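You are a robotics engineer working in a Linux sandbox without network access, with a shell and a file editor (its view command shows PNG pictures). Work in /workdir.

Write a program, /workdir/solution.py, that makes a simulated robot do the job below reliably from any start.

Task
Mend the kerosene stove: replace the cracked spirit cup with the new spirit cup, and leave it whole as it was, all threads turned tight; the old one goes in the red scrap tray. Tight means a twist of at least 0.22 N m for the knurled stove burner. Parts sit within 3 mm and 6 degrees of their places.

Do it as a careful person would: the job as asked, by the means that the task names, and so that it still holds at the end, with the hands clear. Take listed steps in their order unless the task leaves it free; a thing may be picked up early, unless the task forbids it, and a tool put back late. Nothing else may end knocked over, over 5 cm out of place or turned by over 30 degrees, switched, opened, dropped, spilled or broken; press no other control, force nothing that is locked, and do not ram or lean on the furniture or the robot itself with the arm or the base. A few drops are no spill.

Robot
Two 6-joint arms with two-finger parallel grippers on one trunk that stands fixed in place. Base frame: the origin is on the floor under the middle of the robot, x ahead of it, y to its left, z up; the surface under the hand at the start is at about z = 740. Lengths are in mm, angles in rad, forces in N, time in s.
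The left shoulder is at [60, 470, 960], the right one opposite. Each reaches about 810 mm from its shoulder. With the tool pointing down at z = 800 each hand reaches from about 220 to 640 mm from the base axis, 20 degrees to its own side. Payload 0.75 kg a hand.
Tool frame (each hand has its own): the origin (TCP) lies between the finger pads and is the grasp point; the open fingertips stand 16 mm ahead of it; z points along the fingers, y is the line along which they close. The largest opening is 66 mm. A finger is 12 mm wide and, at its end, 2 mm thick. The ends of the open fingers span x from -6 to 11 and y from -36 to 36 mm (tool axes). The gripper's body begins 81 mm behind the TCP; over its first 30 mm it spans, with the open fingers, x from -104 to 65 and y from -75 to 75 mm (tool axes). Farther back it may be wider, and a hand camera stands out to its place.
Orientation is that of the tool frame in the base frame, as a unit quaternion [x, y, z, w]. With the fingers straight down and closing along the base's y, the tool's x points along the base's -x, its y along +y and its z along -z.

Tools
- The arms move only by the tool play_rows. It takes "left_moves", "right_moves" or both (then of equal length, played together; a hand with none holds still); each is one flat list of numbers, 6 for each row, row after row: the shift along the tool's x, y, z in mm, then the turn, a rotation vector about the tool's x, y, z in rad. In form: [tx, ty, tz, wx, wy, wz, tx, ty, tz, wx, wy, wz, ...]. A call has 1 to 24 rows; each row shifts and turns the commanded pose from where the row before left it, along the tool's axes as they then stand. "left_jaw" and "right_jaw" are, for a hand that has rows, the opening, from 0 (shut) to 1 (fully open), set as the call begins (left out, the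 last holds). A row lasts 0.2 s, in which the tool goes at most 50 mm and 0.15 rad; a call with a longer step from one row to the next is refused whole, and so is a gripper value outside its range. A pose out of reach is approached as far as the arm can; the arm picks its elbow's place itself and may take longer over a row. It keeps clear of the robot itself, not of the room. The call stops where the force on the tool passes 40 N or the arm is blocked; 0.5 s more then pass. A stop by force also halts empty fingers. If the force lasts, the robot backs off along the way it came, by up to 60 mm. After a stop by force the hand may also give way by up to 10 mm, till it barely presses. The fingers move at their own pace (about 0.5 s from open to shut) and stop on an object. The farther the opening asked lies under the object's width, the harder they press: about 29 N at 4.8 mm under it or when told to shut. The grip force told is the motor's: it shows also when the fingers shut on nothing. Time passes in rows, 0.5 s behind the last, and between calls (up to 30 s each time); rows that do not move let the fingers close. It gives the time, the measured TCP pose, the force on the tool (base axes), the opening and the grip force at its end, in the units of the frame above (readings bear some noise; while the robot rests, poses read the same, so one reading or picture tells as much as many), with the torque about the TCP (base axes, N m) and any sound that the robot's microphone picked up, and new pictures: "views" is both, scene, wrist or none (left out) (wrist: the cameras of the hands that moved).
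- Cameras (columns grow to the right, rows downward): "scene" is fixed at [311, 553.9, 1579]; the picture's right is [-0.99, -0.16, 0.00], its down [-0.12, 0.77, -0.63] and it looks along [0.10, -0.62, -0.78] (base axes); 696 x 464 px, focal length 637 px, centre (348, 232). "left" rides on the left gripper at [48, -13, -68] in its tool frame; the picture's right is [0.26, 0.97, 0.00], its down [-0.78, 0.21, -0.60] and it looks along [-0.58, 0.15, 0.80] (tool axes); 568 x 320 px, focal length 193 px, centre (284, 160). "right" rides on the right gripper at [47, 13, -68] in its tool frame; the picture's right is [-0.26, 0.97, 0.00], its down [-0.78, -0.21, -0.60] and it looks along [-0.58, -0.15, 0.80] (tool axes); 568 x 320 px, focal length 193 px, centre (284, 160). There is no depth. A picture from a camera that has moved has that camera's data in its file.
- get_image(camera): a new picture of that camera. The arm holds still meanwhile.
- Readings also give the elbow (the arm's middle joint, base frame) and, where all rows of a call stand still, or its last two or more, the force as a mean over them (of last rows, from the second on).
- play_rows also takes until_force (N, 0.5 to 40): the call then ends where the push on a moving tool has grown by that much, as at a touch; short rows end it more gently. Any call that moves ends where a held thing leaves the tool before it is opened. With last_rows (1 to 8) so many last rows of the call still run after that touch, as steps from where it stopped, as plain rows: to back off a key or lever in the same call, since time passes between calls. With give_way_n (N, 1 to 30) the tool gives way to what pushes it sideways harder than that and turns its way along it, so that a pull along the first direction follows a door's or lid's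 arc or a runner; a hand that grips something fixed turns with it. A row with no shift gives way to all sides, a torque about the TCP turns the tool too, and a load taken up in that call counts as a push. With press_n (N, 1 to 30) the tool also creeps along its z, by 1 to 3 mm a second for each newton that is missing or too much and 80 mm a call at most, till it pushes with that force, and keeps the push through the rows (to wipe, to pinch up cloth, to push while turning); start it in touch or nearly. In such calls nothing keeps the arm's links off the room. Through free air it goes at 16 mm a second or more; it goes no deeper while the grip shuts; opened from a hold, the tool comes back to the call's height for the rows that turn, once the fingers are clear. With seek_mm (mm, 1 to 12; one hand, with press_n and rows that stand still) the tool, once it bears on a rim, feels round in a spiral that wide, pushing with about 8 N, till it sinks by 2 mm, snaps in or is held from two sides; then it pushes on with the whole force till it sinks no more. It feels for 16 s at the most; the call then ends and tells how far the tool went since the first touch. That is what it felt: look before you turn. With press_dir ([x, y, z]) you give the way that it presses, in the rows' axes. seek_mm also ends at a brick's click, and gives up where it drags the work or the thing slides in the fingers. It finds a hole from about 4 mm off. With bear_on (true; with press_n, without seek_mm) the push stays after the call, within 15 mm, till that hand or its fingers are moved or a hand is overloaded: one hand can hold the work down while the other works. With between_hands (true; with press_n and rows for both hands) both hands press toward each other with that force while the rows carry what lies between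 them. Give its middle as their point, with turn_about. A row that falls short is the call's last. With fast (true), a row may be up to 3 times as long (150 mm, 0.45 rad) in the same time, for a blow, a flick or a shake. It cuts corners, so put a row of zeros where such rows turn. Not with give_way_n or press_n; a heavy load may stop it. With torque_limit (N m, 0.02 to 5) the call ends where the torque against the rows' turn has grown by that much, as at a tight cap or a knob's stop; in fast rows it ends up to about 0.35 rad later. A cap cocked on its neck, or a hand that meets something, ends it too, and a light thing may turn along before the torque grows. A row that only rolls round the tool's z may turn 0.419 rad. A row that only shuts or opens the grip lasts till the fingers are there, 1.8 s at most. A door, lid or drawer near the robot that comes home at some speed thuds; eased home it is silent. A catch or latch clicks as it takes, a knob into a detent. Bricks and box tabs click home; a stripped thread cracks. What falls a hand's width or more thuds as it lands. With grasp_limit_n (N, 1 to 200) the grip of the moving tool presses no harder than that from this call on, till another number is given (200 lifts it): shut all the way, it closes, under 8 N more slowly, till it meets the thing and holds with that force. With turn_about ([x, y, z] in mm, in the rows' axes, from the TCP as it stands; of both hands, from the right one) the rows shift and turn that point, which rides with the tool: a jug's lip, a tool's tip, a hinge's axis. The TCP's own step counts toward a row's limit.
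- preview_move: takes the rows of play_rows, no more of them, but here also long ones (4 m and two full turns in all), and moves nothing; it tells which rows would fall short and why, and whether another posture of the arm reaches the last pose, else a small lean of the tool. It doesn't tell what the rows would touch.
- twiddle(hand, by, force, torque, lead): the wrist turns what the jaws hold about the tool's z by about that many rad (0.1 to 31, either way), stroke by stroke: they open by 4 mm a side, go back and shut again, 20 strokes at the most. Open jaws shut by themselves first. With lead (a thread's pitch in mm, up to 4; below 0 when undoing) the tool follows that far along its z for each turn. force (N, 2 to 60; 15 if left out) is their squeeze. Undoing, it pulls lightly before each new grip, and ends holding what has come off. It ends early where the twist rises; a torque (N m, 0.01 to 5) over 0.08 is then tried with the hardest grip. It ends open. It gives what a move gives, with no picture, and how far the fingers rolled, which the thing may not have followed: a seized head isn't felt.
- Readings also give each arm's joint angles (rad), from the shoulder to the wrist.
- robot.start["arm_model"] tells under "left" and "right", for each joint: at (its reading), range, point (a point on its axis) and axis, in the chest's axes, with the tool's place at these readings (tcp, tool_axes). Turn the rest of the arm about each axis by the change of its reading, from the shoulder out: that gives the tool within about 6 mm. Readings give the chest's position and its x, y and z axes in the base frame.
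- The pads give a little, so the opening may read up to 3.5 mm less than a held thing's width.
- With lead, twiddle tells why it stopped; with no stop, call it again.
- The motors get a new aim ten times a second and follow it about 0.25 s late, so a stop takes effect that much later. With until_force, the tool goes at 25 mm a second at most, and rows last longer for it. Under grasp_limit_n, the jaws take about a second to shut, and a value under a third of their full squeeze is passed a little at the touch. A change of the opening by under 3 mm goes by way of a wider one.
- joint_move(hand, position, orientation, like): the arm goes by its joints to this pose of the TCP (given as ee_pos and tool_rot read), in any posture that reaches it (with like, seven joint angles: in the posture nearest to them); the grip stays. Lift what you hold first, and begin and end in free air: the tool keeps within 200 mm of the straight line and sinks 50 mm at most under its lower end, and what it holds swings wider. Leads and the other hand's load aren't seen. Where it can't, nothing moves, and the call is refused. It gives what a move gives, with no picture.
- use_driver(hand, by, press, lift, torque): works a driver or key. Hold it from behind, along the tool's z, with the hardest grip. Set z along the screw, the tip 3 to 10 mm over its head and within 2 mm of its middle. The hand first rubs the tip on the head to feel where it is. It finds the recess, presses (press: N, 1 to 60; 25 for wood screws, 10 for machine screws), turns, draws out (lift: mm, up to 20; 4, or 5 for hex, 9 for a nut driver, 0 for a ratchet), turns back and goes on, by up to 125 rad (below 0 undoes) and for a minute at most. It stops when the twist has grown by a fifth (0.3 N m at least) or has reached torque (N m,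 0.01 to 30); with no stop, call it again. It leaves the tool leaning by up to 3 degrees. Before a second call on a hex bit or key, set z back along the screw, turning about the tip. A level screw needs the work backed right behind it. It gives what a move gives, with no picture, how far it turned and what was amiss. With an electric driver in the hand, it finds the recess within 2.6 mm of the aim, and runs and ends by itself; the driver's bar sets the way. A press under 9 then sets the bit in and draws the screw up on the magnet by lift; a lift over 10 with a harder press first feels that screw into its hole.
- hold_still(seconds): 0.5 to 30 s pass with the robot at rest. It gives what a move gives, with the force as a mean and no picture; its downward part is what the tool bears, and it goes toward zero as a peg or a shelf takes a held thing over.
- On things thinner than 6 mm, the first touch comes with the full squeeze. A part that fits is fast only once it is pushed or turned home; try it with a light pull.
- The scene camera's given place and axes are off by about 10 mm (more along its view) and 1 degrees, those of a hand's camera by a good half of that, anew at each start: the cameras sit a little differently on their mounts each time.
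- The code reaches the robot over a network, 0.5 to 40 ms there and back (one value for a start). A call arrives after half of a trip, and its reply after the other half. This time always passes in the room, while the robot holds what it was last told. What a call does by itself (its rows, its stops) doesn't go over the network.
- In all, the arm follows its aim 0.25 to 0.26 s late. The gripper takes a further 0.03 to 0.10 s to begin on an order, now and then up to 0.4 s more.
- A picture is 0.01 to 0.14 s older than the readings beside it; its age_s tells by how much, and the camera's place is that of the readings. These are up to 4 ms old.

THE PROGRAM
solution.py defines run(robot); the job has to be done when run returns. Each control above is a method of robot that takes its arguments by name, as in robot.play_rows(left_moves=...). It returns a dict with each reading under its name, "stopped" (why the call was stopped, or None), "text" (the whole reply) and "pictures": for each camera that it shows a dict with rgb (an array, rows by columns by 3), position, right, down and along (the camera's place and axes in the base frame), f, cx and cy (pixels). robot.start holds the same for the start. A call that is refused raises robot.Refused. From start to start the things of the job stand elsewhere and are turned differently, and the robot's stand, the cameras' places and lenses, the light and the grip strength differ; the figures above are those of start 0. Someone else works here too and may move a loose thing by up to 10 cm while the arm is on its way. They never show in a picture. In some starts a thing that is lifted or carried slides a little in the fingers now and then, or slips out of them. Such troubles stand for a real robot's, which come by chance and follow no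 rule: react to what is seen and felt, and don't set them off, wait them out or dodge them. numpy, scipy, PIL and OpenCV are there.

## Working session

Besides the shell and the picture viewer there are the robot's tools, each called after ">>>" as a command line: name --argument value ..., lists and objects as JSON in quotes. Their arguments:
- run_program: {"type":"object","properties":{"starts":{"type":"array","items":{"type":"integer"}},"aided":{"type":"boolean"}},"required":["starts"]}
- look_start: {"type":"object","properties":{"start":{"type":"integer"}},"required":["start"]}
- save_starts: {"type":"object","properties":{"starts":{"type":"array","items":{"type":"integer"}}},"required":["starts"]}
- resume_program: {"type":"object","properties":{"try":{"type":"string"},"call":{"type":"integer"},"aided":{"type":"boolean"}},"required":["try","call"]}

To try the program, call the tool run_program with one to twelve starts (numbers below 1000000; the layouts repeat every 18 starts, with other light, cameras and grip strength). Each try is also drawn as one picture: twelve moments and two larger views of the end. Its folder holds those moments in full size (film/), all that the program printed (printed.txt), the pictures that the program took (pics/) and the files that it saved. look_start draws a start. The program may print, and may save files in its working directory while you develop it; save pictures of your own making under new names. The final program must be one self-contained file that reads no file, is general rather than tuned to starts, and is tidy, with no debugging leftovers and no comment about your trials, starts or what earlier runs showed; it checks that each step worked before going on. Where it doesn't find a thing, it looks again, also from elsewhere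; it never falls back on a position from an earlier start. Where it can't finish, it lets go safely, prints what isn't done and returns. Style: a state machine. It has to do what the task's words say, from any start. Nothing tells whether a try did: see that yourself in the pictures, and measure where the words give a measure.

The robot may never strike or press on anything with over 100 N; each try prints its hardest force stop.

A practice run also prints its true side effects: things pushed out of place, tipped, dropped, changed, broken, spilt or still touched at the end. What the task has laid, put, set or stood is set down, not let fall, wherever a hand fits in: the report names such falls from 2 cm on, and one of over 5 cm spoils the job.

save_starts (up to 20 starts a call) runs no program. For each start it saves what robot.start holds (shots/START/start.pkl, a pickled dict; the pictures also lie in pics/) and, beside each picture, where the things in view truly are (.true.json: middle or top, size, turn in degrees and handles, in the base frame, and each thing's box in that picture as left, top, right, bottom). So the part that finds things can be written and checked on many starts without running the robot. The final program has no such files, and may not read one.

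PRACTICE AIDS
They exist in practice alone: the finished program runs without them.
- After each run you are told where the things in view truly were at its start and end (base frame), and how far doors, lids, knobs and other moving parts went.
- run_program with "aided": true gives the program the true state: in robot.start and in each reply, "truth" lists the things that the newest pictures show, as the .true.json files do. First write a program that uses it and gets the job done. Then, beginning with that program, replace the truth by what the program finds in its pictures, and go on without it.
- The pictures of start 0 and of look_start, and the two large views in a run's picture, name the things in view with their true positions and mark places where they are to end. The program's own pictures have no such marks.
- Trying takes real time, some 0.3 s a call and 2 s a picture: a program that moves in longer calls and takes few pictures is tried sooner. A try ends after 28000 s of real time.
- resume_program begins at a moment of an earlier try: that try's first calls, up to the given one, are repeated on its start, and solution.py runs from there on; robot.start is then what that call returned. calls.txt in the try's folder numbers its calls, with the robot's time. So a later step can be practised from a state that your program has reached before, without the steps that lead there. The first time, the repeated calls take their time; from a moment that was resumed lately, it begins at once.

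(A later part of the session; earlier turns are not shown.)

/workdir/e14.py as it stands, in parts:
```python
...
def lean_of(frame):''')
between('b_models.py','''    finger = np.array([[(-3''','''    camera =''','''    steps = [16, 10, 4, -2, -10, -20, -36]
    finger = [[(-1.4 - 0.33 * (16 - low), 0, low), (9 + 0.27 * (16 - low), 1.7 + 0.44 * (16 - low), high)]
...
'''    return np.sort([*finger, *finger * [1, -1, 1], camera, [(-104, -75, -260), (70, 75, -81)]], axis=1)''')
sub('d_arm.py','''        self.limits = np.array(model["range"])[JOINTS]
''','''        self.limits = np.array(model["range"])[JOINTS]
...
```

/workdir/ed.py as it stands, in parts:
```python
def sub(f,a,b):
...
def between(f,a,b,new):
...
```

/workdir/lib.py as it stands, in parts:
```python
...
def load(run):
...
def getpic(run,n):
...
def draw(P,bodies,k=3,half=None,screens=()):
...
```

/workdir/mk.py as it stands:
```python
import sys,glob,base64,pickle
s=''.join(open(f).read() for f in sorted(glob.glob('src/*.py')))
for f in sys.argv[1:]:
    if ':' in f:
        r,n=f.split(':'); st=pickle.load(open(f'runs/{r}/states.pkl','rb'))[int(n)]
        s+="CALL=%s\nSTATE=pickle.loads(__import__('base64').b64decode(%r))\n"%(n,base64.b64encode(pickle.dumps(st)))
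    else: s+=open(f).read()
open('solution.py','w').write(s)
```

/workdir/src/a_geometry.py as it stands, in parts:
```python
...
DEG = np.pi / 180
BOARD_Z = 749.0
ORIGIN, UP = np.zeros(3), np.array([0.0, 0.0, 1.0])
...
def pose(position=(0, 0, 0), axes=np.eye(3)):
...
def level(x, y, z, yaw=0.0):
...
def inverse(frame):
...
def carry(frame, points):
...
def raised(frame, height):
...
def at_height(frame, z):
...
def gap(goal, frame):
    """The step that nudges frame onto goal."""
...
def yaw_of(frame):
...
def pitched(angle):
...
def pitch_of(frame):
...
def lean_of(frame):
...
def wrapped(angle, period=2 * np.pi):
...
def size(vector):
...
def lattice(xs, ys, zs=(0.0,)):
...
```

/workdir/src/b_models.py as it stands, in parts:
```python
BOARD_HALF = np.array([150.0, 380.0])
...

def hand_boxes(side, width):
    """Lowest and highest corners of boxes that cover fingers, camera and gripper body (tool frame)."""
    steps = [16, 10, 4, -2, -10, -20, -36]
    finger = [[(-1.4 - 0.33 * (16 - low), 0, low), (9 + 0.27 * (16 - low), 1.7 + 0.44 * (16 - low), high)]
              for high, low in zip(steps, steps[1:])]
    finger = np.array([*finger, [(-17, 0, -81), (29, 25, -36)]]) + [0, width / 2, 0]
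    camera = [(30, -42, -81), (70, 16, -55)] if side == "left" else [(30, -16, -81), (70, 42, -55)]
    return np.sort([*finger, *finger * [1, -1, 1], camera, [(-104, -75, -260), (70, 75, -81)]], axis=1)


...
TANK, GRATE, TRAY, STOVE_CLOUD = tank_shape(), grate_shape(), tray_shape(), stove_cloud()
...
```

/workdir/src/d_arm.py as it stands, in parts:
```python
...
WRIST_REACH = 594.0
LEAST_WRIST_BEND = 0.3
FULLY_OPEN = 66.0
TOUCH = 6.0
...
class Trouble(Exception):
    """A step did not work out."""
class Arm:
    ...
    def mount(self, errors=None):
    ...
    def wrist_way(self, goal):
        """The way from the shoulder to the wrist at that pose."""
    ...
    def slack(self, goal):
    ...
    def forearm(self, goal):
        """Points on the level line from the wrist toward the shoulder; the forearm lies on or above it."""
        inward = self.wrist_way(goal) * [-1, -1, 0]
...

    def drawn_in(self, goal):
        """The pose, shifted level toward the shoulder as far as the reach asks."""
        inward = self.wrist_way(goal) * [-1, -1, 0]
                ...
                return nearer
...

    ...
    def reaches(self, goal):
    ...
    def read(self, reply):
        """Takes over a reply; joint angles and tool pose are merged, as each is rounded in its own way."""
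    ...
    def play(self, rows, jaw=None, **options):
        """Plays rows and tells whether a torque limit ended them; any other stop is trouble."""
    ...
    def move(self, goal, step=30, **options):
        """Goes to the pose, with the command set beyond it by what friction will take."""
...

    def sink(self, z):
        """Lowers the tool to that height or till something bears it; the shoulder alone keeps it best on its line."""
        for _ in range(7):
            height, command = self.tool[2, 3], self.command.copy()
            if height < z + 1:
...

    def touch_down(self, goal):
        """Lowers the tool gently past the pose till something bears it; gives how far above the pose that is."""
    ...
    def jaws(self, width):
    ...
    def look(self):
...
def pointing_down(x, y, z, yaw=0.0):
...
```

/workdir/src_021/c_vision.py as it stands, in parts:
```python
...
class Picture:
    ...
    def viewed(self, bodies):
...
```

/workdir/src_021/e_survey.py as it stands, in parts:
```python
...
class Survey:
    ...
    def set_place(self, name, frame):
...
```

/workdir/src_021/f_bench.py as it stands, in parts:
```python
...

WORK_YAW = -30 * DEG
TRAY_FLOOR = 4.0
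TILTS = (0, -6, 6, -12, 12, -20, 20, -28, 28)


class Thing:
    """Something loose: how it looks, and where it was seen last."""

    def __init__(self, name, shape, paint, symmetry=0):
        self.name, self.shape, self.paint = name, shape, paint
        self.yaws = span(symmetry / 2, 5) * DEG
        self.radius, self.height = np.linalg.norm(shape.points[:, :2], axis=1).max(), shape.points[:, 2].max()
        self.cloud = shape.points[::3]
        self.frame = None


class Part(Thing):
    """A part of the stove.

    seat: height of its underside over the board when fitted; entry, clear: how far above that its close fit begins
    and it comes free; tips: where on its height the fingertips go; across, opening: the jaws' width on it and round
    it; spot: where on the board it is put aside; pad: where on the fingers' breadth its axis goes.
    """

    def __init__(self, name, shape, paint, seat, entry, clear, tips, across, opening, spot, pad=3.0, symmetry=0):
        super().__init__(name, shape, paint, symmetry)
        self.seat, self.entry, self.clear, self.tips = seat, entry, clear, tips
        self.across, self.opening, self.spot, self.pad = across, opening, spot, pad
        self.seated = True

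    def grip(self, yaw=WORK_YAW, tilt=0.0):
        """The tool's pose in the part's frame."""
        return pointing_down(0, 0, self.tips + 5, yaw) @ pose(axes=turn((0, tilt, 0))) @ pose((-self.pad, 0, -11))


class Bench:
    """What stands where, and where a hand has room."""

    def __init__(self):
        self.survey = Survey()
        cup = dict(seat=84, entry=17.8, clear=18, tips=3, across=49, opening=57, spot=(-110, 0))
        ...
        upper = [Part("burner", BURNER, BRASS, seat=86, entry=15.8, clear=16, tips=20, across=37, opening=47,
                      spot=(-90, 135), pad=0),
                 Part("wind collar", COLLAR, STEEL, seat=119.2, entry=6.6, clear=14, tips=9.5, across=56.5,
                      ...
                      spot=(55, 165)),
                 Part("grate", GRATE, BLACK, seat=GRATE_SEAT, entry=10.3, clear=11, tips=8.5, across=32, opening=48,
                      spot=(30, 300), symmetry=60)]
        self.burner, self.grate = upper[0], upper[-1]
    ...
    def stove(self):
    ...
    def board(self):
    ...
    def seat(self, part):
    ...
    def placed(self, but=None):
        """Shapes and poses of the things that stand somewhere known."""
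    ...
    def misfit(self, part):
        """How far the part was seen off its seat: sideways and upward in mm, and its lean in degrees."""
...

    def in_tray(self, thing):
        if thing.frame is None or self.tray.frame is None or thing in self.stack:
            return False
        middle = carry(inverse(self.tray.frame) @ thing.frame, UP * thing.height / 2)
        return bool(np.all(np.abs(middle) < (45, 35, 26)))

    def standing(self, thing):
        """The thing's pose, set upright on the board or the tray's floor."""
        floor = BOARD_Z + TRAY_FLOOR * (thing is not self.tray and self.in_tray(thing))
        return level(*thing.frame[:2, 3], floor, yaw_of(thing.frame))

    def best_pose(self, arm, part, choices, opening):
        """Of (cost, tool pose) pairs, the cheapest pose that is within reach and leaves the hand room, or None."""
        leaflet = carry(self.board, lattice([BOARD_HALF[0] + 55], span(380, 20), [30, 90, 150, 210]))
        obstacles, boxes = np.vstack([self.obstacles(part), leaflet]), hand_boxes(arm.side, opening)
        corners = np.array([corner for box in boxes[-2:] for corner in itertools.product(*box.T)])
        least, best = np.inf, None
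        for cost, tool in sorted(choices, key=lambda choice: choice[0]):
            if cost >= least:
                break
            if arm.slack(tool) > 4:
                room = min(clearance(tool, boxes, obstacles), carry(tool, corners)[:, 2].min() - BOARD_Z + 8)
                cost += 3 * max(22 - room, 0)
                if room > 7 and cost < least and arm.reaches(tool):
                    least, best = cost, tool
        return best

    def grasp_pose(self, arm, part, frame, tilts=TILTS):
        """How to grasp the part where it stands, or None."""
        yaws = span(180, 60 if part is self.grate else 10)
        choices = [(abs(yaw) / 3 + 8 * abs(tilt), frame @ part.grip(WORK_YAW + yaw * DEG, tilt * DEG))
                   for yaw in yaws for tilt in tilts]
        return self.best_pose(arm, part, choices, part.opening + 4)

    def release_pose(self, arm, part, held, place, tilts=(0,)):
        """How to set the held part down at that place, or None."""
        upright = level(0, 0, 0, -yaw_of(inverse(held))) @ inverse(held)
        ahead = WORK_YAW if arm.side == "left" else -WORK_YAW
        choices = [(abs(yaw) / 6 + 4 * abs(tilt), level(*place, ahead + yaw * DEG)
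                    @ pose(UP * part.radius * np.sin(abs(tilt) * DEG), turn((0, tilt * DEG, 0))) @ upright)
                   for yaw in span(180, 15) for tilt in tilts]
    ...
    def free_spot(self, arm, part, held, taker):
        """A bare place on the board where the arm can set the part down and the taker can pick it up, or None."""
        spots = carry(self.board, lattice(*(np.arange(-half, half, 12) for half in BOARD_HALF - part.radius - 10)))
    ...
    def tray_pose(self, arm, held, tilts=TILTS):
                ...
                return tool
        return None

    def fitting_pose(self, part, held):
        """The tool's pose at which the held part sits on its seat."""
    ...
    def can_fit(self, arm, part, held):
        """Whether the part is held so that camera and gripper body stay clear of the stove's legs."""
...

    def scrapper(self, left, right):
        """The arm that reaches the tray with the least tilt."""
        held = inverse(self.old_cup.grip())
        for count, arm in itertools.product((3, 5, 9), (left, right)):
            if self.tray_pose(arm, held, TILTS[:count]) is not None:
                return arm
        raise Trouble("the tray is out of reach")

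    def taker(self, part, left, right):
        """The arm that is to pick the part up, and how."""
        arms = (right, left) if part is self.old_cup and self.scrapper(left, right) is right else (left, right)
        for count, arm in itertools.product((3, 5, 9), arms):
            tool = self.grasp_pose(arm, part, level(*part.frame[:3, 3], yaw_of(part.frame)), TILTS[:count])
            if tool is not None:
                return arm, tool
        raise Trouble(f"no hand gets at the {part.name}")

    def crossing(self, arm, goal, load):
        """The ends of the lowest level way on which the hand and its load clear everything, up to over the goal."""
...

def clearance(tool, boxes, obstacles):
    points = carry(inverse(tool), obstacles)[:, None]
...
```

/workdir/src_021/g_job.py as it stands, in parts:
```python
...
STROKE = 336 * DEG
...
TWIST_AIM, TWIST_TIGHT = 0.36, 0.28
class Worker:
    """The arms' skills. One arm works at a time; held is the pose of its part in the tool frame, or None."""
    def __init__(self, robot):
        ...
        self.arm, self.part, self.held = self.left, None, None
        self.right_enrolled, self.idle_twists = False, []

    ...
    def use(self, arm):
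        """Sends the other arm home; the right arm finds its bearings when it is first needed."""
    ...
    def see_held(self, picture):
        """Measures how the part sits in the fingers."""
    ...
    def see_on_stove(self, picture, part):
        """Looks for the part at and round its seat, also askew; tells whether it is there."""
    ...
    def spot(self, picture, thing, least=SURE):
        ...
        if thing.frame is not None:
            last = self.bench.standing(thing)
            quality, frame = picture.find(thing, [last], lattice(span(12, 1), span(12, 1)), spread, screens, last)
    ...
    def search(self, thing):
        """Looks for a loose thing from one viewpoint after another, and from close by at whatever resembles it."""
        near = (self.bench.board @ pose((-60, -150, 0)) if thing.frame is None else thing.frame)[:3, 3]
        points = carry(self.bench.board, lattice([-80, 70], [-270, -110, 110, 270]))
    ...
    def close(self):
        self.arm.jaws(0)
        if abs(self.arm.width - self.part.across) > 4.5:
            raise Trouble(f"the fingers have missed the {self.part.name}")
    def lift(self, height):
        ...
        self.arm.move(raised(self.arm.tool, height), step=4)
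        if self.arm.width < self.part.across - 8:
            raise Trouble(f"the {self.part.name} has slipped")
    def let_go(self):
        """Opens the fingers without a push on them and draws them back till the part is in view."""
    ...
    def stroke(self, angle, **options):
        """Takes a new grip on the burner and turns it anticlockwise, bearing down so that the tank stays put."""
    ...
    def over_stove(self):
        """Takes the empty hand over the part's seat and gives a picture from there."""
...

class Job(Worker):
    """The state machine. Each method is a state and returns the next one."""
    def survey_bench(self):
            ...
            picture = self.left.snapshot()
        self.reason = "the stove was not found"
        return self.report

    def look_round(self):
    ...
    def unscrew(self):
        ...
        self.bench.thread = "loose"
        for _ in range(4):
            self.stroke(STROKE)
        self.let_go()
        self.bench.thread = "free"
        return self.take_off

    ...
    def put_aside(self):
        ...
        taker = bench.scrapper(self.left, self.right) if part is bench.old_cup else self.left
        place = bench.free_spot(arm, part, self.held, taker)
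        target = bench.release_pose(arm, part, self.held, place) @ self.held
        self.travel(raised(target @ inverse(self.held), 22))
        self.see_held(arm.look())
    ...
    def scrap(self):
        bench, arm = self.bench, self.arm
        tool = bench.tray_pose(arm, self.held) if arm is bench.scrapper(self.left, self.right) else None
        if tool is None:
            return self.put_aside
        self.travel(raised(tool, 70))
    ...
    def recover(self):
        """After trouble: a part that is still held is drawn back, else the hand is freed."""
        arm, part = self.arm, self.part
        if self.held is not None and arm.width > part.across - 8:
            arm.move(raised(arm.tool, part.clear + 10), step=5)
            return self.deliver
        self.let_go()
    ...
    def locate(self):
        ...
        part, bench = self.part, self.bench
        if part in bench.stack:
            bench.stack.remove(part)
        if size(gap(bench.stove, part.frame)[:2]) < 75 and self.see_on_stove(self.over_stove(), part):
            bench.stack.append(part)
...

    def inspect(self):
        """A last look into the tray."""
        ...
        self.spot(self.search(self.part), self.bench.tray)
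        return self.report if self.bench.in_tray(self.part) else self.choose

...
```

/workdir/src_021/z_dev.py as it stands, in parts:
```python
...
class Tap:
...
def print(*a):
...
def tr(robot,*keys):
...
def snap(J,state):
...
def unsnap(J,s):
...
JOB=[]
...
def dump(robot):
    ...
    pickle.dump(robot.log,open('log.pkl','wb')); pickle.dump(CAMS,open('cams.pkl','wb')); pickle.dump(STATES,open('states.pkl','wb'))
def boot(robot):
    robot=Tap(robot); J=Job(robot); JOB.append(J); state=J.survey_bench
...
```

```bash
cd /workdir && cat > e15.py <<'E'
from ed import *
sub('d_arm.py','LEAST_WRIST_BEND = 0.3','LEAST_WRIST_BEND = 0.15')
between('d_arm.py','''        """Points on the level line''','''    def drawn_in''','''        """Points along the forearm at its flattest, with the tool at that pose."""
        inward = self.wrist_way(goal) * [-1, -1, 0]
        return carry(goal, self.wrist) + np.outer(range(0, 200, 20), inward / size(inward) + 0.17 * UP)

''')
between('f_bench.py','WORK_YAW = -30','class Bench','''WORK_YAW = -30 * DEG
TRAY_FLOOR, TABLE_Z = 4.0, 740.0
QUARTER = 90 * DEG
TILTS = np.array([0, -6, 6, -12, 12, -20, 20, -28, 28, -45, 45])


class Thing:
    """Something loose: how it looks, and where it was seen last."""

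    def __init__(self, name, shape, paint, symmetry=0):
        self.name, self.shape, self.paint = name, shape, paint
        self.yaws = span(symmetry / 2, 5) * DEG
        self.radius, self.height = np.linalg.norm(shape.points[:, :2], axis=1).max(), shape.points[:, 2].max()
        self.cloud = shape.points[::3]
        self.frame = None

    @property
    def middle(self):
        return carry(self.frame, UP * self.height / 2)

    def resting(self, place, yaw, pitch=0.0):
        """The pose at which the thing touches the floor, with its middle over that place on it."""
        height = self.height / 2 * abs(np.cos(pitch)) + self.radius * abs(np.sin(pitch))
        return raised(level(*place, yaw), height) @ pitched(pitch) @ pose(-UP * self.height / 2)


class Part(Thing):
    """A part of the stove.

    seat: height of its underside over the board when fitted; entry, clear: how far above that its close fit begins
    and it comes free; tips, beside: how high on it and how far from its axis the fingertips go; across, opening:
    the jaws' width on it and round it; spot: where on the board it is put aside.
    """

    def __init__(self, name, shape, paint, seat, entry, clear, tips, across, opening, spot, beside=0.0, symmetry=0):
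        super().__init__(name, shape, paint, symmetry)
        self.seat, self.entry, self.clear, self.tips = seat, entry, clear, tips
        self.across, self.opening, self.spot, self.beside = across, opening, spot, beside
        self.seated = True

    def grasp(self, frame, yaw, tilt):
        """The tool's pose on the part at that pose."""
        over = pointing_down(*carry(frame, UP * (self.tips + 5)), yaw)
        return over @ pose((self.beside, 0, 0)) @ pitched(tilt) @ pose(-PAD)

    def grip(self, yaw=WORK_YAW, tilt=0.0):
        """The tool's pose in the part's frame."""
        return self.grasp(np.eye(4), yaw, tilt)

    def fills(self, width):
        return width > 0.4 * self.across and abs(width - self.across) < 4.5


''')
sub('b_models.py','def hand_boxes(','''PAD = np.array([3.0, 0.0, 11.0])


def hand_boxes(''')
sub('f_bench.py','spot=(-90, 135), pad=0)','spot=(-90, 135), beside=3)')
sub('f_bench.py','''tips=8.5, across=32, opening=48,
                      spot=(30, 300), symmetry=60)''','''tips=5, across=3.2, opening=16,
                      spot=(30, 300), beside=24, symmetry=60)''')
between('f_bench.py','    def in_tray','    def fitting_pose','''    def in_tray(self, thing):
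        if thing.frame is None or self.tray.frame is None or thing in (self.tray, *self.stack):
            return False
        return bool(np.all(np.abs(carry(inverse(self.tray.frame), thing.middle)) < (45, 35, 26)))

    def at_rest(self, thing):
        """The thing's pose, set square on the board, the table or the tray's floor."""
        on_board = np.all(np.abs(carry(inverse(self.board), thing.middle)[:2]) < BOARD_HALF)
        floor = (BOARD_Z if on_board else TABLE_Z) + TRAY_FLOOR * self.in_tray(thing)
        pitch = round(pitch_of(thing.frame) / QUARTER) * QUARTER
        return thing.resting((*thing.middle[:2], floor), yaw_of(thing.frame), pitch)

    def best_pose(self, arm, part, choices, opening):
        """Of (cost, tool pose) pairs, the cheapest pose that is within reach and leaves the arm room, or None."""
        leaflet = carry(self.board, lattice([BOARD_HALF[0] + 55], span(380, 20), [30, 90, 150, 210]))
        obstacles, boxes = np.vstack([self.obstacles(part), leaflet]), hand_boxes(arm.side, opening)
        least, best = np.inf, None
        for cost, tool in sorted(choices, key=lambda choice: choice[0]):
            if cost >= least:
                break
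            if arm.slack(tool) > 4:
                room = min(clearance(tool, boxes, obstacles), headroom(tool, boxes[-2:]) + 8,
                           np.linalg.norm(arm.forearm(tool)[:, None] - obstacles, axis=2).min() - FOREARM_RADIUS)
                cost += 3 * max(22 - room, 0) + 30 * max(7 - room, 0)
                if room > 3 and cost < least and arm.reaches(tool):
                    least, best = cost, tool
        return best

    def grasp_pose(self, arm, part, frame, most_tilt):
        """How to grasp the part at that pose, as nearly along its axis as may be, or None."""
        yaws = WORK_YAW + span(180, 60 if part is self.grate else 10) * DEG
        if lean_of(frame) > 8 * DEG:
            yaws = np.array([0, np.pi])
        tools = [part.grasp(frame, yaw_of(frame) + yaw, tilt * DEG) for yaw in yaws for tilt in TILTS[abs(TILTS) <= most_tilt]]
        choices = [((abs(wrapped(yaw_of(tool) - WORK_YAW)) / 3 - 8 * lean_of(inverse(frame) @ tool)) / DEG, tool) for tool in tools]
        return self.best_pose(arm, part, choices, part.opening + 2)

    def release_pose(self, arm, part, held, places, pitches=(0,)):
        """How to set the held part down at one of these places, the earlier the better, or None."""
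        square = level(0, 0, 0, -yaw_of(inverse(held))) @ inverse(held)
        ahead = WORK_YAW if arm.side == "left" else -WORK_YAW
        choices = [(15 * number + abs(yaw) / 6 + 6 * abs(pitch), part.resting(place, ahead + yaw * DEG, pitch * DEG) @ square)
                   for number, place in enumerate(places) for yaw in span(180, 15) for pitch in pitches]
        return self.best_pose(arm, part, choices, part.opening)

    def free_spot(self, arm, part, held, taker):
        """A pose on the bare board at which the arm can set the part down and the taker can pick it up."""
        spots = carry(self.board, lattice(*(np.arange(-half, half, 12) for half in BOARD_HALF - part.radius - 10)))
        room = np.linalg.norm(spots[:, None, :2] - self.obstacles(part)[:, :2], axis=2).min(1) - part.radius
        costs = np.linalg.norm(spots - carry(self.board, (*part.spot, 0)), axis=1) + 6 * np.maximum(40 - room, 0)
        for tilt, spot in itertools.product((0, 12, 20), spots[room > 18][np.argsort(costs[room > 18])]):
            upright = level(*spot) @ part.grip()
            if min(arm.slack(upright), taker.slack(upright) + 2.5 * tilt) > 12:
                tool = self.release_pose(arm, part, held, [spot])
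                if tool is not None and self.grasp_pose(taker, part, tool @ held, tilt) is not None:
                    return tool @ held
        raise Trouble(f"there is no room for the {part.name}")

    def tray_pose(self, arm, held, most_tilt=28):
        """How to set the cracked cup down in the tray, or None."""
        toward = np.sign(carry(inverse(self.tray.frame), arm.shoulder)) * [16, 8, 0]
        places = carry(self.tray.frame, np.outer([0, 0.5, 1], toward) + UP * TRAY_FLOOR)
        return self.release_pose(arm, self.old_cup, held, places, TILTS[abs(TILTS) <= most_tilt])

''')
sub('d_arm.py','FULLY_OPEN = 66.0','FOREARM_RADIUS = 38.0\nFULLY_OPEN = 66.0')
between('f_bench.py','    def scrapper','    def crossing','''    def scrapper(self, left, right):
        """The arm that reaches the tray with the least tilt."""
        for tilt, arm in itertools.product((12, 20, 28), (left, right)):
            if self.tray_pose(arm, inverse(self.old_cup.grip()), tilt) is not None:
                return arm
        raise Trouble("the tray is out of reach")

    def taker(self, part, left, right):
        """The arm that is to pick the part up, and how."""
        arms = (right, left) if part is self.old_cup and self.scrapper(left, right) is right else (left, right)
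        frame = pose(part.frame[:3, 3], self.at_rest(part)[:3, :3])
        for tilt, arm in itertools.product((20, 28) if lean_of(frame) < 1 else (45,), arms):
            tool = self.grasp_pose(arm, part, frame, tilt)
            if tool is not None:
                return arm, tool
        raise Trouble(f"no hand gets at the {part.name}")

''')
sub('f_bench.py','''def clearance(tool''','''def headroom(tool, boxes):
    """How high the lowest corner of the boxes is over the board."""
    return (boxes * tool[2, :3]).min(1).sum(1).min() + tool[2, 3] - BOARD_Z


def clearance(tool''')
sub('g_job.py','self.bench.standing(thing)','self.bench.at_rest(thing)')
sub('g_job.py','if abs(self.arm.width - self.part.across) > 4.5:','if not self.part.fills(self.arm.width):')
sub('g_job.py','if self.arm.width < self.part.across - 8:','if not self.part.fills(self.arm.width):')
sub('g_job.py','arm.width > part.across - 8','part.fills(arm.width)')
sub('g_job.py','''        place = bench.free_spot(arm, part, self.held, taker)
        target = bench.release_pose(arm, part, self.held, place) @ self.held
''','''        target = bench.free_spot(arm, part, self.held, taker)
''')
between('g_job.py','''        if part in bench.stack:
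            bench.stack.remove(part)
        if size''','''    def inspect''','''        below = [other for other in bench.stack if other is not part]
        if size(gap(bench.stove, part.frame)[:2]) < 75:
            bench.stack = below + [part]
            if self.see_on_stove(self.over_stove(), part):
                return self.choose
        bench.stack = below
        part.frame = bench.at_rest(part)
        self.search(part)
        return self.choose

''')
E
python3 e15.py; cat > t14.py <<'E'
from lib import *
import json,sys,time
class R: pass
r=R(); r.start=load(19)[0][0]; J=Job(r); unsnap(J,pickle.load(open('runs/019_start1/states.pkl','rb'))[19]); B=J.bench
rng=np.random.default_rng(0); move=float(sys.argv[1])
for s in range(18):
    T={}
    for f in glob.glob(f'shots/{s}/pics/*.true.json'):
        d=json.load(open(f)); 
        for x in (d if isinstance(d,list) else d.get('things')): T[x['name']]=x
    g=lambda k:[v for n,v in T.items() if k in n][0]
    sx,sy=g('grate')['centre'][:2]
    J.survey.set_place('stove',level(sx,sy,749)); J.survey.set_place('board',level(sx-25,sy,749)); B.stack=[B.old_cup]+B.mended[1:]
    while 1:
        c=np.array(g('new spirit')['centre'][:2])+rng.uniform(-move,move,2); t=np.array(g('red scrap')['centre'][:2])+rng.uniform(-move,move,2)
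        if not move or (size(c-t)>100 and size(c-(sx,sy))>105 and size(t-(sx,sy))>150 and abs(c[0]-sx+25)<125 and abs(t[0]-sx+25)<100): break
    B.new_cup.frame=level(*c,749); B.tray.frame=level(*t,749,g('red scrap')['yaw']*DEG)
    for p in B.stack: p.frame=B.seat(p)
    out=[]; t0=time.time(); ln=lambda t:round(180-lean_of(t)/DEG)
    try:
        for p in B.stack[:0:-1]:
            B.stack.pop(); p.frame=B.free_spot(J.left,p,inverse(p.grip()),J.left)
        p=B.stack.pop(); a=B.scrapper(J.left,J.right); h=inverse(p.grip()); out.append('scrap '+a.side)
        if a is J.right:
            p.frame=B.free_spot(J.left,p,h,a); a,tool=B.taker(p,J.left,J.right); h=inverse(tool)@p.frame; out.append(f'via {p.frame[:2,3].round()} {a.side} {ln(tool)}')
        tool=B.tray_pose(a,h); p.frame=tool@h; out.append(f'tool {ln(tool)} cup {180-ln(p.frame)} {carry(inverse(B.tray.frame),p.middle)[:2].round()} |')
        p=B.new_cup
        for _ in range(5):
            a,tool=B.taker(p,J.left,J.right); h=inverse(tool)@p.frame; out.append(f'{a.side} {ln(tool)}')
            if B.can_fit(a,p,h): break
            p.frame=B.free_spot(a,p,h,J.left); out.append(p.frame[:2,3].round())
        B.stack=[p]
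        for p in B.mended[1:]:
            a,tool=B.taker(p,J.left,J.right); h=inverse(tool)@p.frame; B.stack.append(p)
            if not B.can_fit(a,p,h): out.append('NOFIT '+p.name)
    except Trouble as e: out.append('!!! %s'%e)
    print(s,(sx,sy),c.round(),t.round(),*out,'%.0fs'%(time.time()-t0))
E
python3 t14.py 0; python3 t14.py 80
```

```text
0 (404.0, 130.0) [343. -71.] [444. -60.] scrap right via [264.  73.] right 0 tool 0 cup 0 [0. 0.] | left 12 [264. 133.] left 0 1s
0 (404.0, 130.0) [ 268. -131.] [471. -36.] scrap right via [264.  73.] right 0 tool 6 cup 6 [0. 0.] | left 12 [264. 133.] left 0 1sTraceback (most recent call last):
  File "/workdir/t14.py", line 15, in <module>
    c=np.array(g('new spirit')['centre'][:2])+rng.uniform(-move,move,2); t=np.array(g('red scrap')['centre'][:2])+rng.uniform(-move,move,2)
                                                                                    ~^^^^^^^^^^^^^
  File "/workdir/t14.py", line 11, in <lambda>
    g=lambda k:[v for n,v in T.items() if k in n][0]
               ~~~~~~~~~~~~~~~~~~~~~~~~~~~~~~~~~~^^^
IndexError: list index out of range
Traceback (most recent call last):
  File "/workdir/t14.py", line 15, in <module>
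    c=np.array(g('new spirit')['centre'][:2])+rng.uniform(-move,move,2); t=np.array(g('red scrap')['centre'][:2])+rng.uniform(-move,move,2)
                                                                                    ~^^^^^^^^^^^^^
  File "/workdir/t14.py", line 11, in <lambda>
    g=lambda k:[v for n,v in T.items() if k in n][0]
               ~~~~~~~~~~~~~~~~~~~~~~~~~~~~~~~~~~^^^
IndexError: list index out of range
```

```bash
cd /workdir && python3 - <<'E'
s=open('t14.py').read()
i=s.index('for s in range(18):'); j=s.index("    J.survey.set_place('stove'")
s=s[:i]+'''LAY=[(404,130,343,-71,444,-60),(454,230,316,118,447,47),(454,80,318,-124,494,-110),(454,180,302,-50,494,-10),(404,130,287,98,360,-69),(404,230,283,4,408,64),(454,80,321,-3,457,-90),(454,130,398,-14,494,-60),(454,230,375,24,494,40),(454,130,354,-60,494,-60),(404,130,292,-91,444,-60),(404,130,288,68,345,-94),(404,30,288,-96,444,-160),(404,230,300,20,444,40),(404,80,340,-136,444,-110),(454,130,307,-100,456,-46),(454,180,366,-41,494,-10),(454,130,333,118,443,-46)]
for s,(sx,sy,cx,cy,tx,ty) in enumerate(LAY):
'''+s[j:]
s=s.replace("np.array(g('new spirit')['centre'][:2])","np.array([cx,cy])").replace("np.array(g('red scrap')['centre'][:2])","np.array([tx,ty])").replace("g('red scrap')['yaw']*DEG","(90+(rng.uniform(-90,90) if move else 0))*DEG")
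open('t14.py','w').write(s)
E
python3 t14.py 0; python3 t14.py 80
```

```text
0 (404, 130) [343. -71.] [444. -60.] scrap right via [264.  73.] right 0 tool 0 cup 0 [0. 0.] | left 12 [264. 133.] left 0 1s
1 (454, 230) [316. 118.] [447.  47.] scrap left tool 0 cup 0 [0. 0.] | left 0 0s
2 (454, 80) [ 318. -124.] [ 494. -110.] scrap right via [314.  47.] right 0 tool 0 cup 0 [0. 0.] | left 20 [314.  83.] left 0 1s
3 (454, 180) [302. -50.] [494. -10.] scrap left tool 20 cup 20 [0. 0.] | left 0 0s
4 (404, 130) [287.  98.] [360. -69.] scrap left tool 6 cup 6 [8. 4.] | left 0 1s
5 (404, 230) [283.   4.] [408.  64.] scrap left tool 0 cup 0 [0. 0.] | left 0 0s
6 (454, 80) [321.  -3.] [457. -90.] scrap right via [314.  83.] right 6 tool 6 cup 0 [0. 0.] | left 0 1s
7 (454, 130) [398. -14.] [494. -60.] scrap right via [314.  49.] right 0 tool 6 cup 6 [0. 0.] | left 0 1s
8 (454, 230) [375.  24.] [494.  40.] scrap left tool 6 cup 6 [8. 4.] | left 0 1s
9 (454, 130) [354. -60.] [494. -60.] scrap right via [314.  49.] right 0 tool 6 cup 6 [0. 0.] | left 6 1s
10 (404, 130) [292. -91.] [444. -60.] scrap right via [264.  73.] right 0 tool 0 cup 0 [0. 0.] | left 6 1s
11 (404, 130) [288.  68.] [345. -94.] scrap left tool 12 cup 12 [8. 4.] | left 0 1s
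12 (404, 30) [288. -96.] [ 444. -160.] scrap right via [264.  33.] right 0 tool 0 cup 0 [0. 0.] | left 6 1s
13 (404, 230) [300.  20.] [444.  40.] scrap left tool 0 cup 0 [0. 0.] | left 0 0s
14 (404, 80) [ 340. -136.] [ 444. -110.] scrap right via [264.  71.] right 0 tool 0 cup 0 [0. 0.] | right 0 [264.  71.] left 0 1s
15 (454, 130) [ 307. -100.] [456. -46.] scrap right via [314.  49.] right 0 tool 0 cup 0 [0. 0.] | left 12 [314. 133.] left 0 1s
16 (454, 180) [366. -41.] [494. -10.] scrap left tool 20 cup 20 [0. 0.] | left 6 1s
17 (454, 130) [333. 118.] [443. -46.] scrap left tool 20 cup 20 [0. 0.] | left 0 1s
0 (404, 130) [ 268. -131.] [471. -36.] scrap right via [264.  73.] right 0 tool 6 cup 6 [0. 0.] | left 12 [264. 133.] left 0 1s
1 (454, 230) [340. 148.] [429. -11.] scrap left tool 6 cup 6 [0. 0.] | left 0 1s
2 (454, 80) [ 387. -147.] [ 505. -139.] scrap right via [314.  47.] right 0 tool 0 cup 0 [0. 0.] | right 0 [314.  47.] left 0 1s
3 (454, 180) [315. -82.] [522. -58.] scrap right via [314.  51.] right 0 tool 12 cup 12 [0. 0.] | left 6 1s
4 (404, 130) [277. 171.] [360. -81.] scrap left tool 12 cup 12 [-0.  0.] | left 0 1s
5 (404, 230) [283.   9.] [454.  50.] scrap left tool 0 cup 0 [-0.  0.] | left 0 1s
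6 (454, 80) [312.  66.] [383. -53.] scrap right !!! there is no room for the cracked cup 1s
7 (454, 130) [323.  21.] [417. -19.] scrap left tool 12 cup 12 [ 0. -0.] | left 0 1s
8 (454, 230) [315. -10.] [508.  49.] scrap left tool 12 cup 12 [ 0. -0.] | left 0 1s
9 (454, 130) [374.  13.] [473. -52.] scrap right via [314.  49.] right 0 tool 0 cup 0 [-0.  0.] | left 12 [314. 133.] left 0 1s
10 (404, 130) [ 350. -161.] [425. -71.] scrap right via [264.  73.] right 0 tool 0 cup 0 [0. 0.] | right 0 [264.  73.] left 0 1s
11 (404, 130) [302.  39.] [295. -66.] scrap left tool 0 cup 0 [0. 0.] | left 12 [264. 133.] left 0 1s
12 (404, 30) [288. -57.] [ 392. -178.] scrap right via [264.  33.] right 0 tool 0 cup 0 [0. 0.] | left 0 1s
13 (404, 230) [271.  54.] [438.  41.] scrap left tool 0 cup 0 [0. 0.] | left 0 1s
14 (404, 80) [307. -93.] [ 455. -175.] scrap right via [264.  71.] right 0 tool 0 cup 0 [0. 0.] | left 12 [264.  83.] left 0 1s
15 (454, 130) [ 321. -160.] [525. -17.] scrap right via [314.  49.] right 0 tool 20 cup 20 [0. 0.] | right 0 [314.  49.] left 0 1s
16 (454, 180) [406. -51.] [508. -70.] scrap right via [314.  51.] right 0 tool 6 cup 6 [0. 0.] | left 12 [314. 183.] left 0 1s
17 (454, 130) [331. 182.] [377. -15.] scrap left tool 0 cup 0 [0. 0.] | left 6 1s
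```

```bash
cd /workdir && cat > e16.py <<'E'
from ed import *
sub('f_bench.py','6 * abs(pitch)','10 * abs(pitch)')
sub('f_bench.py','''        raise Trouble(f"there is no room for the {part.name}")''','''        return None''')
sub('f_bench.py','and the taker can pick it up."""','and the taker can pick it up, or None."""')
sub('f_bench.py','''    def at_rest(self''','''    def undone(self):
        """What is still lacking, in words."""
        lacks = [f"the {part.name} is not fitted" for part in self.mended if part not in self.stack or not part.seated]
        lacks += ["the burner is not tight"] * (self.thread != "tight")
        return lacks + ["the cracked cup is not in the tray"] * (not self.in_tray(self.old_cup))

    def at_rest(self''')
sub('g_job.py','''        target = bench.free_spot(arm, part, self.held, taker)
        self.travel(raised(target @ inverse(self.held), 22))
        self.see_held(arm.look())
        tool = target @ inverse(self.held)
        if arm.touch_down(tool) > 7:
''','''        target = bench.free_spot(arm, part, self.held, taker)
        if target is None:
            raise Trouble(f"there is no room for the {part.name}")
        self.travel(raised(target @ inverse(self.held), 22))
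        self.see_held(arm.look())
        if arm.touch_down(target @ inverse(self.held)) > 7:
''')
sub('g_job.py','''        tool = bench.tray_pose(arm, self.held) if arm is bench.scrapper(self.left, self.right) else None
        if tool is None:
''','''        tool, scrapper = bench.tray_pose(arm, self.held), bench.scrapper(self.left, self.right)
        if tool is None or arm is not scrapper and bench.free_spot(arm, self.part, self.held, scrapper) is not None:
''')
sub('g_job.py','''        for _ in range(4):
            self.stroke(STROKE)
        self.let_go()
        self.bench.thread = "free"
''','''        easy_strokes = 0
        for _ in range(6):
            if easy_strokes < 4:
                self.stroke(STROKE)
                easy_strokes += abs(self.arm.twist) < TWIST_TIGHT
        self.let_go()
        if not self.see_on_stove(self.over_stove(), self.part) or self.bench.misfit(self.part)[1] < 3.5:
            raise Trouble("the burner has not risen off its thread")
        self.bench.thread = "free"
''')
sub('g_job.py','''        arm, part = self.arm, self.part
        if self.held is not None and part.fills''','''        arm, part = self.arm, self.part
        if part is None:
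            return self.survey_bench if self.bench.grate.frame is None else self.choose
        if self.held is not None and part.fills''')
sub('g_job.py','''            bench.stack = below + [part]
''','''            bench.stack = below + [part]
            self.use(self.left)
''')
sub('g_job.py','''        near = (self.bench.board''','''        self.use(self.arm)
        near = (self.bench.board''')
sub('g_job.py','''        self.reason = "the stove was not found"
        return self.report
''','''        raise Trouble("the stove is not to be found")
''')
between('g_job.py','''        return self.report if self.bench''',None,'''        return None if self.bench.in_tray(self.part) else self.choose

    def give_up(self):
        """Sets a part that is still held down on the board, and opens the hand."""
        if self.held is not None:
            target = self.bench.free_spot(self.arm, self.part, self.held, self.arm)
            if target is not None:
                self.travel(raised(target @ inverse(self.held), 12))
            self.arm.sink(TABLE_Z, steps=50)
        if self.part is not None:
            self.let_go()

    def withdraw(self):
        self.travel(self.arm.home)

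    def step(self, state):
        """Runs one state and gives the next one."""
        try:
            return state()
        except (Trouble, self.robot.Refused, np.linalg.LinAlgError) as trouble:
            print(f"Trouble in {state.__name__}: {trouble}")
            self.troubles += 1
            return self.recover


def run(robot):
    job = Job(robot)
    state, steps = job.survey_bench, 0
    while state is not None and steps < MOST_STEPS and job.troubles < MOST_TROUBLES:
        state, steps = job.step(state), steps + 1
    if state is not None:
        job.step(job.give_up)
    job.step(job.withdraw)
    lacks = job.bench.undone()
    print(f"Not done: {'; '.join(lacks)}." if lacks else "The stove is mended and the cracked cup lies in the tray.")
''')
sub('g_job.py','self.right_enrolled, self.idle_twists = False, []','self.right_enrolled, self.idle_twists, self.troubles = False, [], 0')
sub('g_job.py','''class Job(Worker):''','''MOST_STEPS, MOST_TROUBLES = 220, 16


class Job(Worker):''')
sub('d_arm.py','def sink(self, z):','def sink(self, z, steps=7):')
sub('d_arm.py','''        for _ in range(7):
            height''','''        for _ in range(steps):
            height''')
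between('z_dev.py','def boot(robot)',None,'''_step=Job.step
def step(J,state):
    if not JOB:
        JOB.append(J)
        if 'STATE' in globals(): state=unsnap(J,STATE); J.robot.n=CALL; J.robot.log=[J.robot.log[0]]*(CALL+1)
    STATES.setdefault(J.robot.n,snap(J,state.__name__)); print(J.robot.n,'%.0fs'%J.arm.reply['time_s'],state.__name__,J.part and J.part.name)
    t=J.troubles; r=_step(J,state)
    if J.troubles>t and J.part: tr(J.robot,J.part.name.split()[0])
    return r
Job.step=step
_run=run
def run(robot):
    robot=Tap(robot)
    try: _run(robot)
    except Exception: print(traceback.format_exc())
    finally: dump(robot)
''')
E
python3 e16.py; cat > drop.py <<'E'
MOST_TROUBLES=24; MOST_STEPS=400
_travel=Worker.travel; _lift=Worker.lift; ARMED=[]; RNG=[]; NDROP={}
def lift(W,h):
    if not RNG: RNG.append(np.random.default_rng(int(W.robot.start['pictures']['left']['rgb'].sum())))
    p=W.arm.tool[:3,3].copy(); _lift(W,h); ARMED.clear()
    if RNG[0].random()<0.4 and NDROP.get(W.part.name,0)<2: ARMED.append((p,RNG[0].uniform(50,130)))
def travel(W,goal,stay_up=False):
    if ARMED and W.held is not None:
        p,left=ARMED.pop(); up,over=W.bench.crossing(W.arm,goal,carry(W.held,W.part.cloud)); NDROP[W.part.name]=NDROP.get(W.part.name,0)+1
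        rise=up[2,3]-p[2]; W.arm.move(at_height(up,p[2]+min(left,rise)),step=20)
        if left>rise:
            w=over[:3,3]-up[:3,3]; W.arm.move(pose(w*min(1,(left-rise)/size(w)))@up)
        W.arm.jaws(W.part.opening); W.arm.play([np.zeros(6)]*3); W.arm.jaws(0)
        raise Trouble('DROP %s rise %.0f aside %.0f from z %.0f'%(W.part.name,min(left,rise),max(0,left-rise),p[2]))
    _travel(W,goal,stay_up)
Worker.travel=travel; Worker.lift=lift
_search=Worker.search
def search(W,t):
    try: return _search(W,t)
    except Trouble: W.troubles+=12; raise
Worker.search=search
E
python3 mk.py drop.py; python3 -c "import solution"; python3 t14.py 0 | cut -c1-150 | sed -n '4p;17,18p'
```

```text
3 (454, 180) [302. -50.] [494. -10.] scrap left tool 20 cup 20 [0. 0.] | left 0 0s
16 (454, 180) [366. -41.] [494. -10.] scrap left tool 20 cup 20 [0. 0.] | left 6 0s
17 (454, 130) [333. 118.] [443. -46.] scrap left tool 20 cup 20 [0. 0.] | left 0 0s
```

```bash
cd /workdir && cat > s5.py <<'E'
def _run(robot):
    J=Job(robot); s=J.survey_bench
    for k in range(3):
        while s is not None and s!=J.choose and J.troubles<4: s=J.step(s)
        J.part=J.bench.grate; s=[J.take_off,J.pick_up,None][k]
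        tr(robot,'grate')
E
python3 mk.py s5.py
```

```text
(no output)
```

>>> run_program --starts '[8,10,11]' --aided true

```text
start 8: the program ran to its end; ended at 74 s after 48 calls; force stops 0; side effects: none; picture: runs/022_start8/film.png
truly, at the start (base frame, mm): new spirit cup middle [375.0, 24.0, 756.0], turned -53.0 degrees; steel wind collar middle [454.0, 230.0, 880.0], turned -90.0 degrees; perforated outer cap middle [454.0, 230.0, 886.0], turned -90.0 degrees; black pan grate middle [454.0, 230.0, 915.0], turned -90.0 degrees; knurled stove burner middle [454.0, 230.0, 859.0], turned -90.0 degrees; cracked spirit cup middle [454.0, 230.0, 840.0], turned -90.0 degrees; kero scrap top [494.0, 40.0, 753.0], turned -90.0 degrees; brass stove tank middle [459.0, 218.0, 833.0], turned -90.0 degrees; kerosene stove board middle [429.0, 230.0, 750.0], turned -90.0 degrees; red scrap tray middle [494.0, 40.0, 763.0], turned -90.0 degrees; kerosene stove leaflet middle [718.0, 216.0, 873.0], turned -83.0 degrees
truly, at the end (base frame, mm): new spirit cup middle [375.0, 24.0, 756.0], turned -53.0 degrees; steel wind collar middle [454.0, 230.0, 880.0], turned -90.0 degrees; perforated outer cap middle [454.0, 230.0, 886.0], turned -90.0 degrees; black pan grate middle [447.0, 526.0, 757.0], turned -90.0 degrees; knurled stove burner middle [454.0, 230.0, 859.0], turned -90.0 degrees; cracked spirit cup middle [454.0, 230.0, 840.0], turned -90.0 degrees; brass stove tank middle [458.0, 218.0, 833.0], turned -90.0 degrees; kerosene stove board middle [429.0, 230.0, 750.0], turned -90.0 degrees; teal pack towel middle [465.0, -512.0, 761.0], its own corners [[561.0, -431.0, 741.0], [536.0, -505.0, 741.0], [425.0, -614.0, 758.0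], [482.0, -441.0, 747.0]], 22% lying open; kerosene stove leaflet middle [718.0, 216.0, 873.0], turned -83.0 degrees

start 10: the program ran to its end; ended at 98 s after 56 calls; force stops 0; side effects: none; picture: runs/022_start10/film.png
truly, at the start (base frame, mm): new spirit cup middle [292.0, -91.0, 756.0], turned 157.0 degrees; steel wind collar middle [404.0, 130.0, 880.0], turned -90.0 degrees; perforated outer cap middle [404.0, 130.0, 886.0], turned -90.0 degrees; black pan grate middle [404.0, 130.0, 915.0], turned -90.0 degrees; knurled stove burner middle [404.0, 130.0, 859.0], turned -90.0 degrees; cracked spirit cup middle [404.0, 130.0, 840.0], turned -90.0 degrees; kero scrap top [444.0, -60.0, 753.0], turned -90.0 degrees; red scrap tray middle [444.0, -60.0, 763.0], turned -90.0 degrees; brass stove tank middle [409.0, 118.0, 833.0], turned -90.0 degrees; kerosene stove board middle [379.0, 130.0, 750.0], turned -90.0 degrees
truly, at the end (base frame, mm): new spirit cup middle [292.0, -91.0, 756.0], turned 157.0 degrees; black pan grate middle [407.0, 428.0, 757.0], turned -89.0 degrees; cracked spirit cup middle [404.0, 130.0, 840.0], turned -90.0 degrees; brass stove tank middle [409.0, 118.0, 833.0], turned -90.0 degrees; kerosene stove board middle [379.0, 130.0, 750.0], turned -90.0 degrees; teal pack towel middle [415.0, -612.0, 761.0], its own corners [[511.0, -531.0, 741.0], [486.0, -605.0, 741.0], [375.0, -714.0, 758.0], [432.0, -541.0, 747.0]], 22% lying open; kerosene stove leaflet middle [688.0, 102.0, 873.0], turned -90.0 degrees

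start 11: the program ran to its end; ended at 72 s after 48 calls; force stops 0; side effects: none; picture: runs/022_start11/film.png
truly, at the start (base frame, mm): new spirit cup middle [288.0, 68.0, 756.0], turned 170.0 degrees; steel wind collar middle [404.0, 130.0, 880.0], turned -90.0 degrees; perforated outer cap middle [404.0, 130.0, 886.0], turned -90.0 degrees; black pan grate middle [404.0, 130.0, 915.0], turned -90.0 degrees; knurled stove burner middle [404.0, 130.0, 859.0], turned -90.0 degrees; cracked spirit cup middle [404.0, 130.0, 840.0], turned -90.0 degrees; kero scrap top [345.0, -94.0, 753.0], turned -99.0 degrees; red scrap tray middle [345.0, -94.0, 763.0], turned -99.0 degrees; brass stove tank middle [408.0, 118.0, 833.0], turned -90.0 degrees; kerosene stove board middle [379.0, 130.0, 750.0], turned -90.0 degrees
truly, at the end (base frame, mm): new spirit cup middle [288.0, 68.0, 756.0], turned 170.0 degrees; steel wind collar middle [404.0, 131.0, 880.0], turned -89.0 degrees; perforated outer cap middle [404.0, 131.0, 886.0], turned -89.0 degrees; black pan grate middle [405.0, 427.0, 757.0], turned -89.0 degrees; cracked spirit cup middle [404.0, 131.0, 840.0], turned -90.0 degrees; kero scrap top [345.0, -94.0, 753.0], turned -99.0 degrees; brass stove tank middle [408.0, 119.0, 833.0], turned -90.0 degrees; kerosene stove board middle [379.0, 130.0, 750.0], turned -90.0 degrees; teal pack towel middle [415.0, -612.0, 761.0], its own corners [[511.0, -531.0, 741.0], [486.0, -605.0, 741.0], [375.0, -714.0, 758.0], [432.0, -541.0, 747.0]], 22% lying open
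```

```bash
cd /workdir && for s in 8 10 11; do sed -n '/take_off/,$p' runs/022_start$s/dbg.txt | grep -v "settle\|sink\|deliver" | cut -c1-150; echo; done
```

```text
11 25s take_off grate
    learn 14 left True [54 85 36 39] [454.26 219.4   -0.45] cam [-0.1 -0.  -0.  -0.   0.   0. ]
    find 14 grate 13 q 0.81 [454.3 219.5 907.3] lean 0.4 yaw -0.6
    close 18 3.5 32.7
    lift 19 3.5 [ 0.1 -0.8 -4.9]
19 38s put_aside grate
    find 23 grate 29 q 0.49 [-21.5   0.1  19.5] lean 0.5 yaw -30.0
    touch 25 0.4 [-0.4  1.2 -0.4  0.3 -0.1  0.3] [-0.6 -0.4 10.2]
    find 29 grate 1 q 0.83 [456.8 516.3 750. ] lean 0.4 yaw -0.5
      T black pan grate [449.0, 526.0, 757.0] [137.0, 137.0, 17.0] yaw -90.0 tilt 0
29 52s pick_up grate
    find 32 grate 1 q 0.80 [457.  516.5 750.2] lean 0.5 yaw -0.4
    close 37 3.5 32.9
    lift 38 3.5 [-0.5 -0.4 -5.4]
38 62s put_aside grate
    find 41 grate 29 q 0.50 [-20.9   0.2  20.1] lean 0.5 yaw -30.2
    touch 44 0.4 [ 2.3  1.2 -0.4  0.1 -0.1 -0.1] [-5.8 -1.3 16.4]
    find 48 grate 1 q 0.79 [454.2 516.4 749.8] lean 0.5 yaw 0.2
    find 48 grate 14 q 0.76 [454.2 516.4 749.8] lean 0.5 yaw 0.2
      T black pan grate [447.0, 526.0, 757.0] [137.0, 137.0, 17.0] yaw -90.0 tilt 0

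9 22s take_off grate
    learn 12 left False [ 23 141  34  40] [396.44 126.19  -0.54] cam [0. 0. 0. 0. 0. 0.]
    learn 15 left False [ 39 134  39  42] [396.44 126.19  -0.54] cam [0. 0. 0. 0. 0. 0.]
    learn 17 left False [ 33 124  59  62] [396.44 126.19  -0.54] cam [0. 0. 0. 0. 0. 0.]
    learn 19 left True [ 50 104  68  69] [396.59 126.48  -4.96] cam [-0.  -0.  -0.1 -0.   0.  -0. ]
    learn 22 left True [54 86 36 38] [396.63 126.38  -0.23] cam [-0.1  0.   0.   0.  -0.  -0. ]
    find 22 grate 13 q 0.83 [396.6 126.6 907.1] lean 0.3 yaw -0.5
    close 25 3.4 32.5
    lift 26 3.4 [ 1.3 -1.2 -6. ]
26 61s put_aside grate
    find 30 grate 29 q 0.60 [-20.6   0.1  20.9] lean 0.1 yaw -30.1
    touch 32 0.6 [ 0.5  2.5 -0.6  0.3 -0.5  0.1] [-6.2 -0.6 18.4]
    find 36 grate 1 q 0.84 [397.9 420.9 749.9] lean 0.2 yaw -0.2
      T black pan grate [404.0, 423.0, 757.0] [137.0, 137.0, 17.0] yaw -90.0 tilt 0
36 75s pick_up grate
    find 39 grate 1 q 0.84 [398.  420.8 749.6] lean 0.1 yaw -0.2
    close 46 3.4 33.4
    lift 47 3.4 [ 1.   0.2 -6.4]
47 87s put_aside grate
    find 50 grate 29 q 0.59 [-20.5   0.1  20.3] lean 0.6 yaw -30.1
    touch 52 0.7 [-1.7 -0.8 -0.7 -0.1 -0.1 -0.4] [-8.1  1.1 12.5]
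    find 56 grate 1 q 0.85 [400.4 425.5 749.8] lean 0.1 yaw 0.3
      T black pan grate [407.0, 428.0, 757.0] [137.0, 137.0, 17.0] yaw -89.0 tilt 0

9 22s take_off grate
    learn 12 left True [64 92 37 38] [405.15 119.75  -0.98] cam [ 0.  -0.1  0.1 -0.  -0.  -0. ]
    find 12 grate 13 q 0.78 [405.2 119.7 907. ] lean 0.3 yaw -1.0
    close 18 3.5 32.6
    lift 19 3.5 [ 3.4 -3.6 -4.7]
19 36s put_aside grate
    find 23 grate 29 q 0.71 [-20.2   0.1  21.2] lean 4.2 yaw -30.1
    touch 25 1.4 [-0.7  1.7 -1.4  0.1  0.1  0.2] [-2.4  0.1 11. ]
    find 29 grate 1 q 0.87 [409.9 415.9 750.1] lean 0.1 yaw -0.4
      T black pan grate [404.0, 425.0, 757.0] [137.0, 137.0, 17.0] yaw -89.0 tilt 0
29 50s pick_up grate
    find 32 grate 1 q 0.84 [409.8 416.  750.1] lean 0.2 yaw -0.3
    close 38 3.5 33.1
    lift 39 3.5 [ 0.3 -1.3 -6.6]
39 61s put_aside grate
    find 42 grate 29 q 0.74 [-20.5   0.1  18.7] lean 0.3 yaw -30.0
    touch 44 1.2 [-1.5 -0.5 -1.2  0.2 -0.1  0. ] [-7.4  1.6 11.7]
    find 48 grate 1 q 0.86 [411.  418.3 750.1] lean 0.1 yaw 0.0
      T black pan grate [405.0, 427.0, 757.0] [137.0, 137.0, 17.0] yaw -89.0 tilt 0
```

```bash
cd /workdir && cat >> lib.py <<'E'
import os
class _R: n=0
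def job_at(run,n):
    """A Job in the state in which picture n of that run was taken, and the picture."""
    log,cams=load(run); r=_R(); r.start=log[0]; r.Refused=KeyError; J=Job(r); unsnap(J,cams[n]['snap'])
    m=max(k for k in range(n+1) if 'left_ee_pos' in log[k])
    for a in (J.left,J.right): a.read(log[m])
    P=getpic(run,n); P.n=n
    return J,P
def save(ims,cols=2,name='v/a.png'):
    if os.path.exists(name): os.remove(name)
    ims=list(ims)+[ims[0]*0]*(-len(ims)%cols)
    cv2.imwrite(name,np.vstack([np.hstack(ims[i:i+cols]) for i in range(0,len(ims),cols)])[...,::-1])
E
python3 - <<'E'
from lib import *
ims=[]
J,P=job_at('022_start8',23); J.see_held(P); P.camera=J.arm.mount(); ims.append(draw(P,P.viewed([(GRATE,J.held)]),2))
J,P=job_at('022_start10',12); ims.append(draw(P,P.viewed([(TANK,J.bench.stove)]),2,screens=P.viewed(J.bench.placed())))
save(ims,1)
E
```

```text
    find 23 grate 29 q 0.49 [-21.5   0.1  19.5] lean 0.5 yaw -30.0
```

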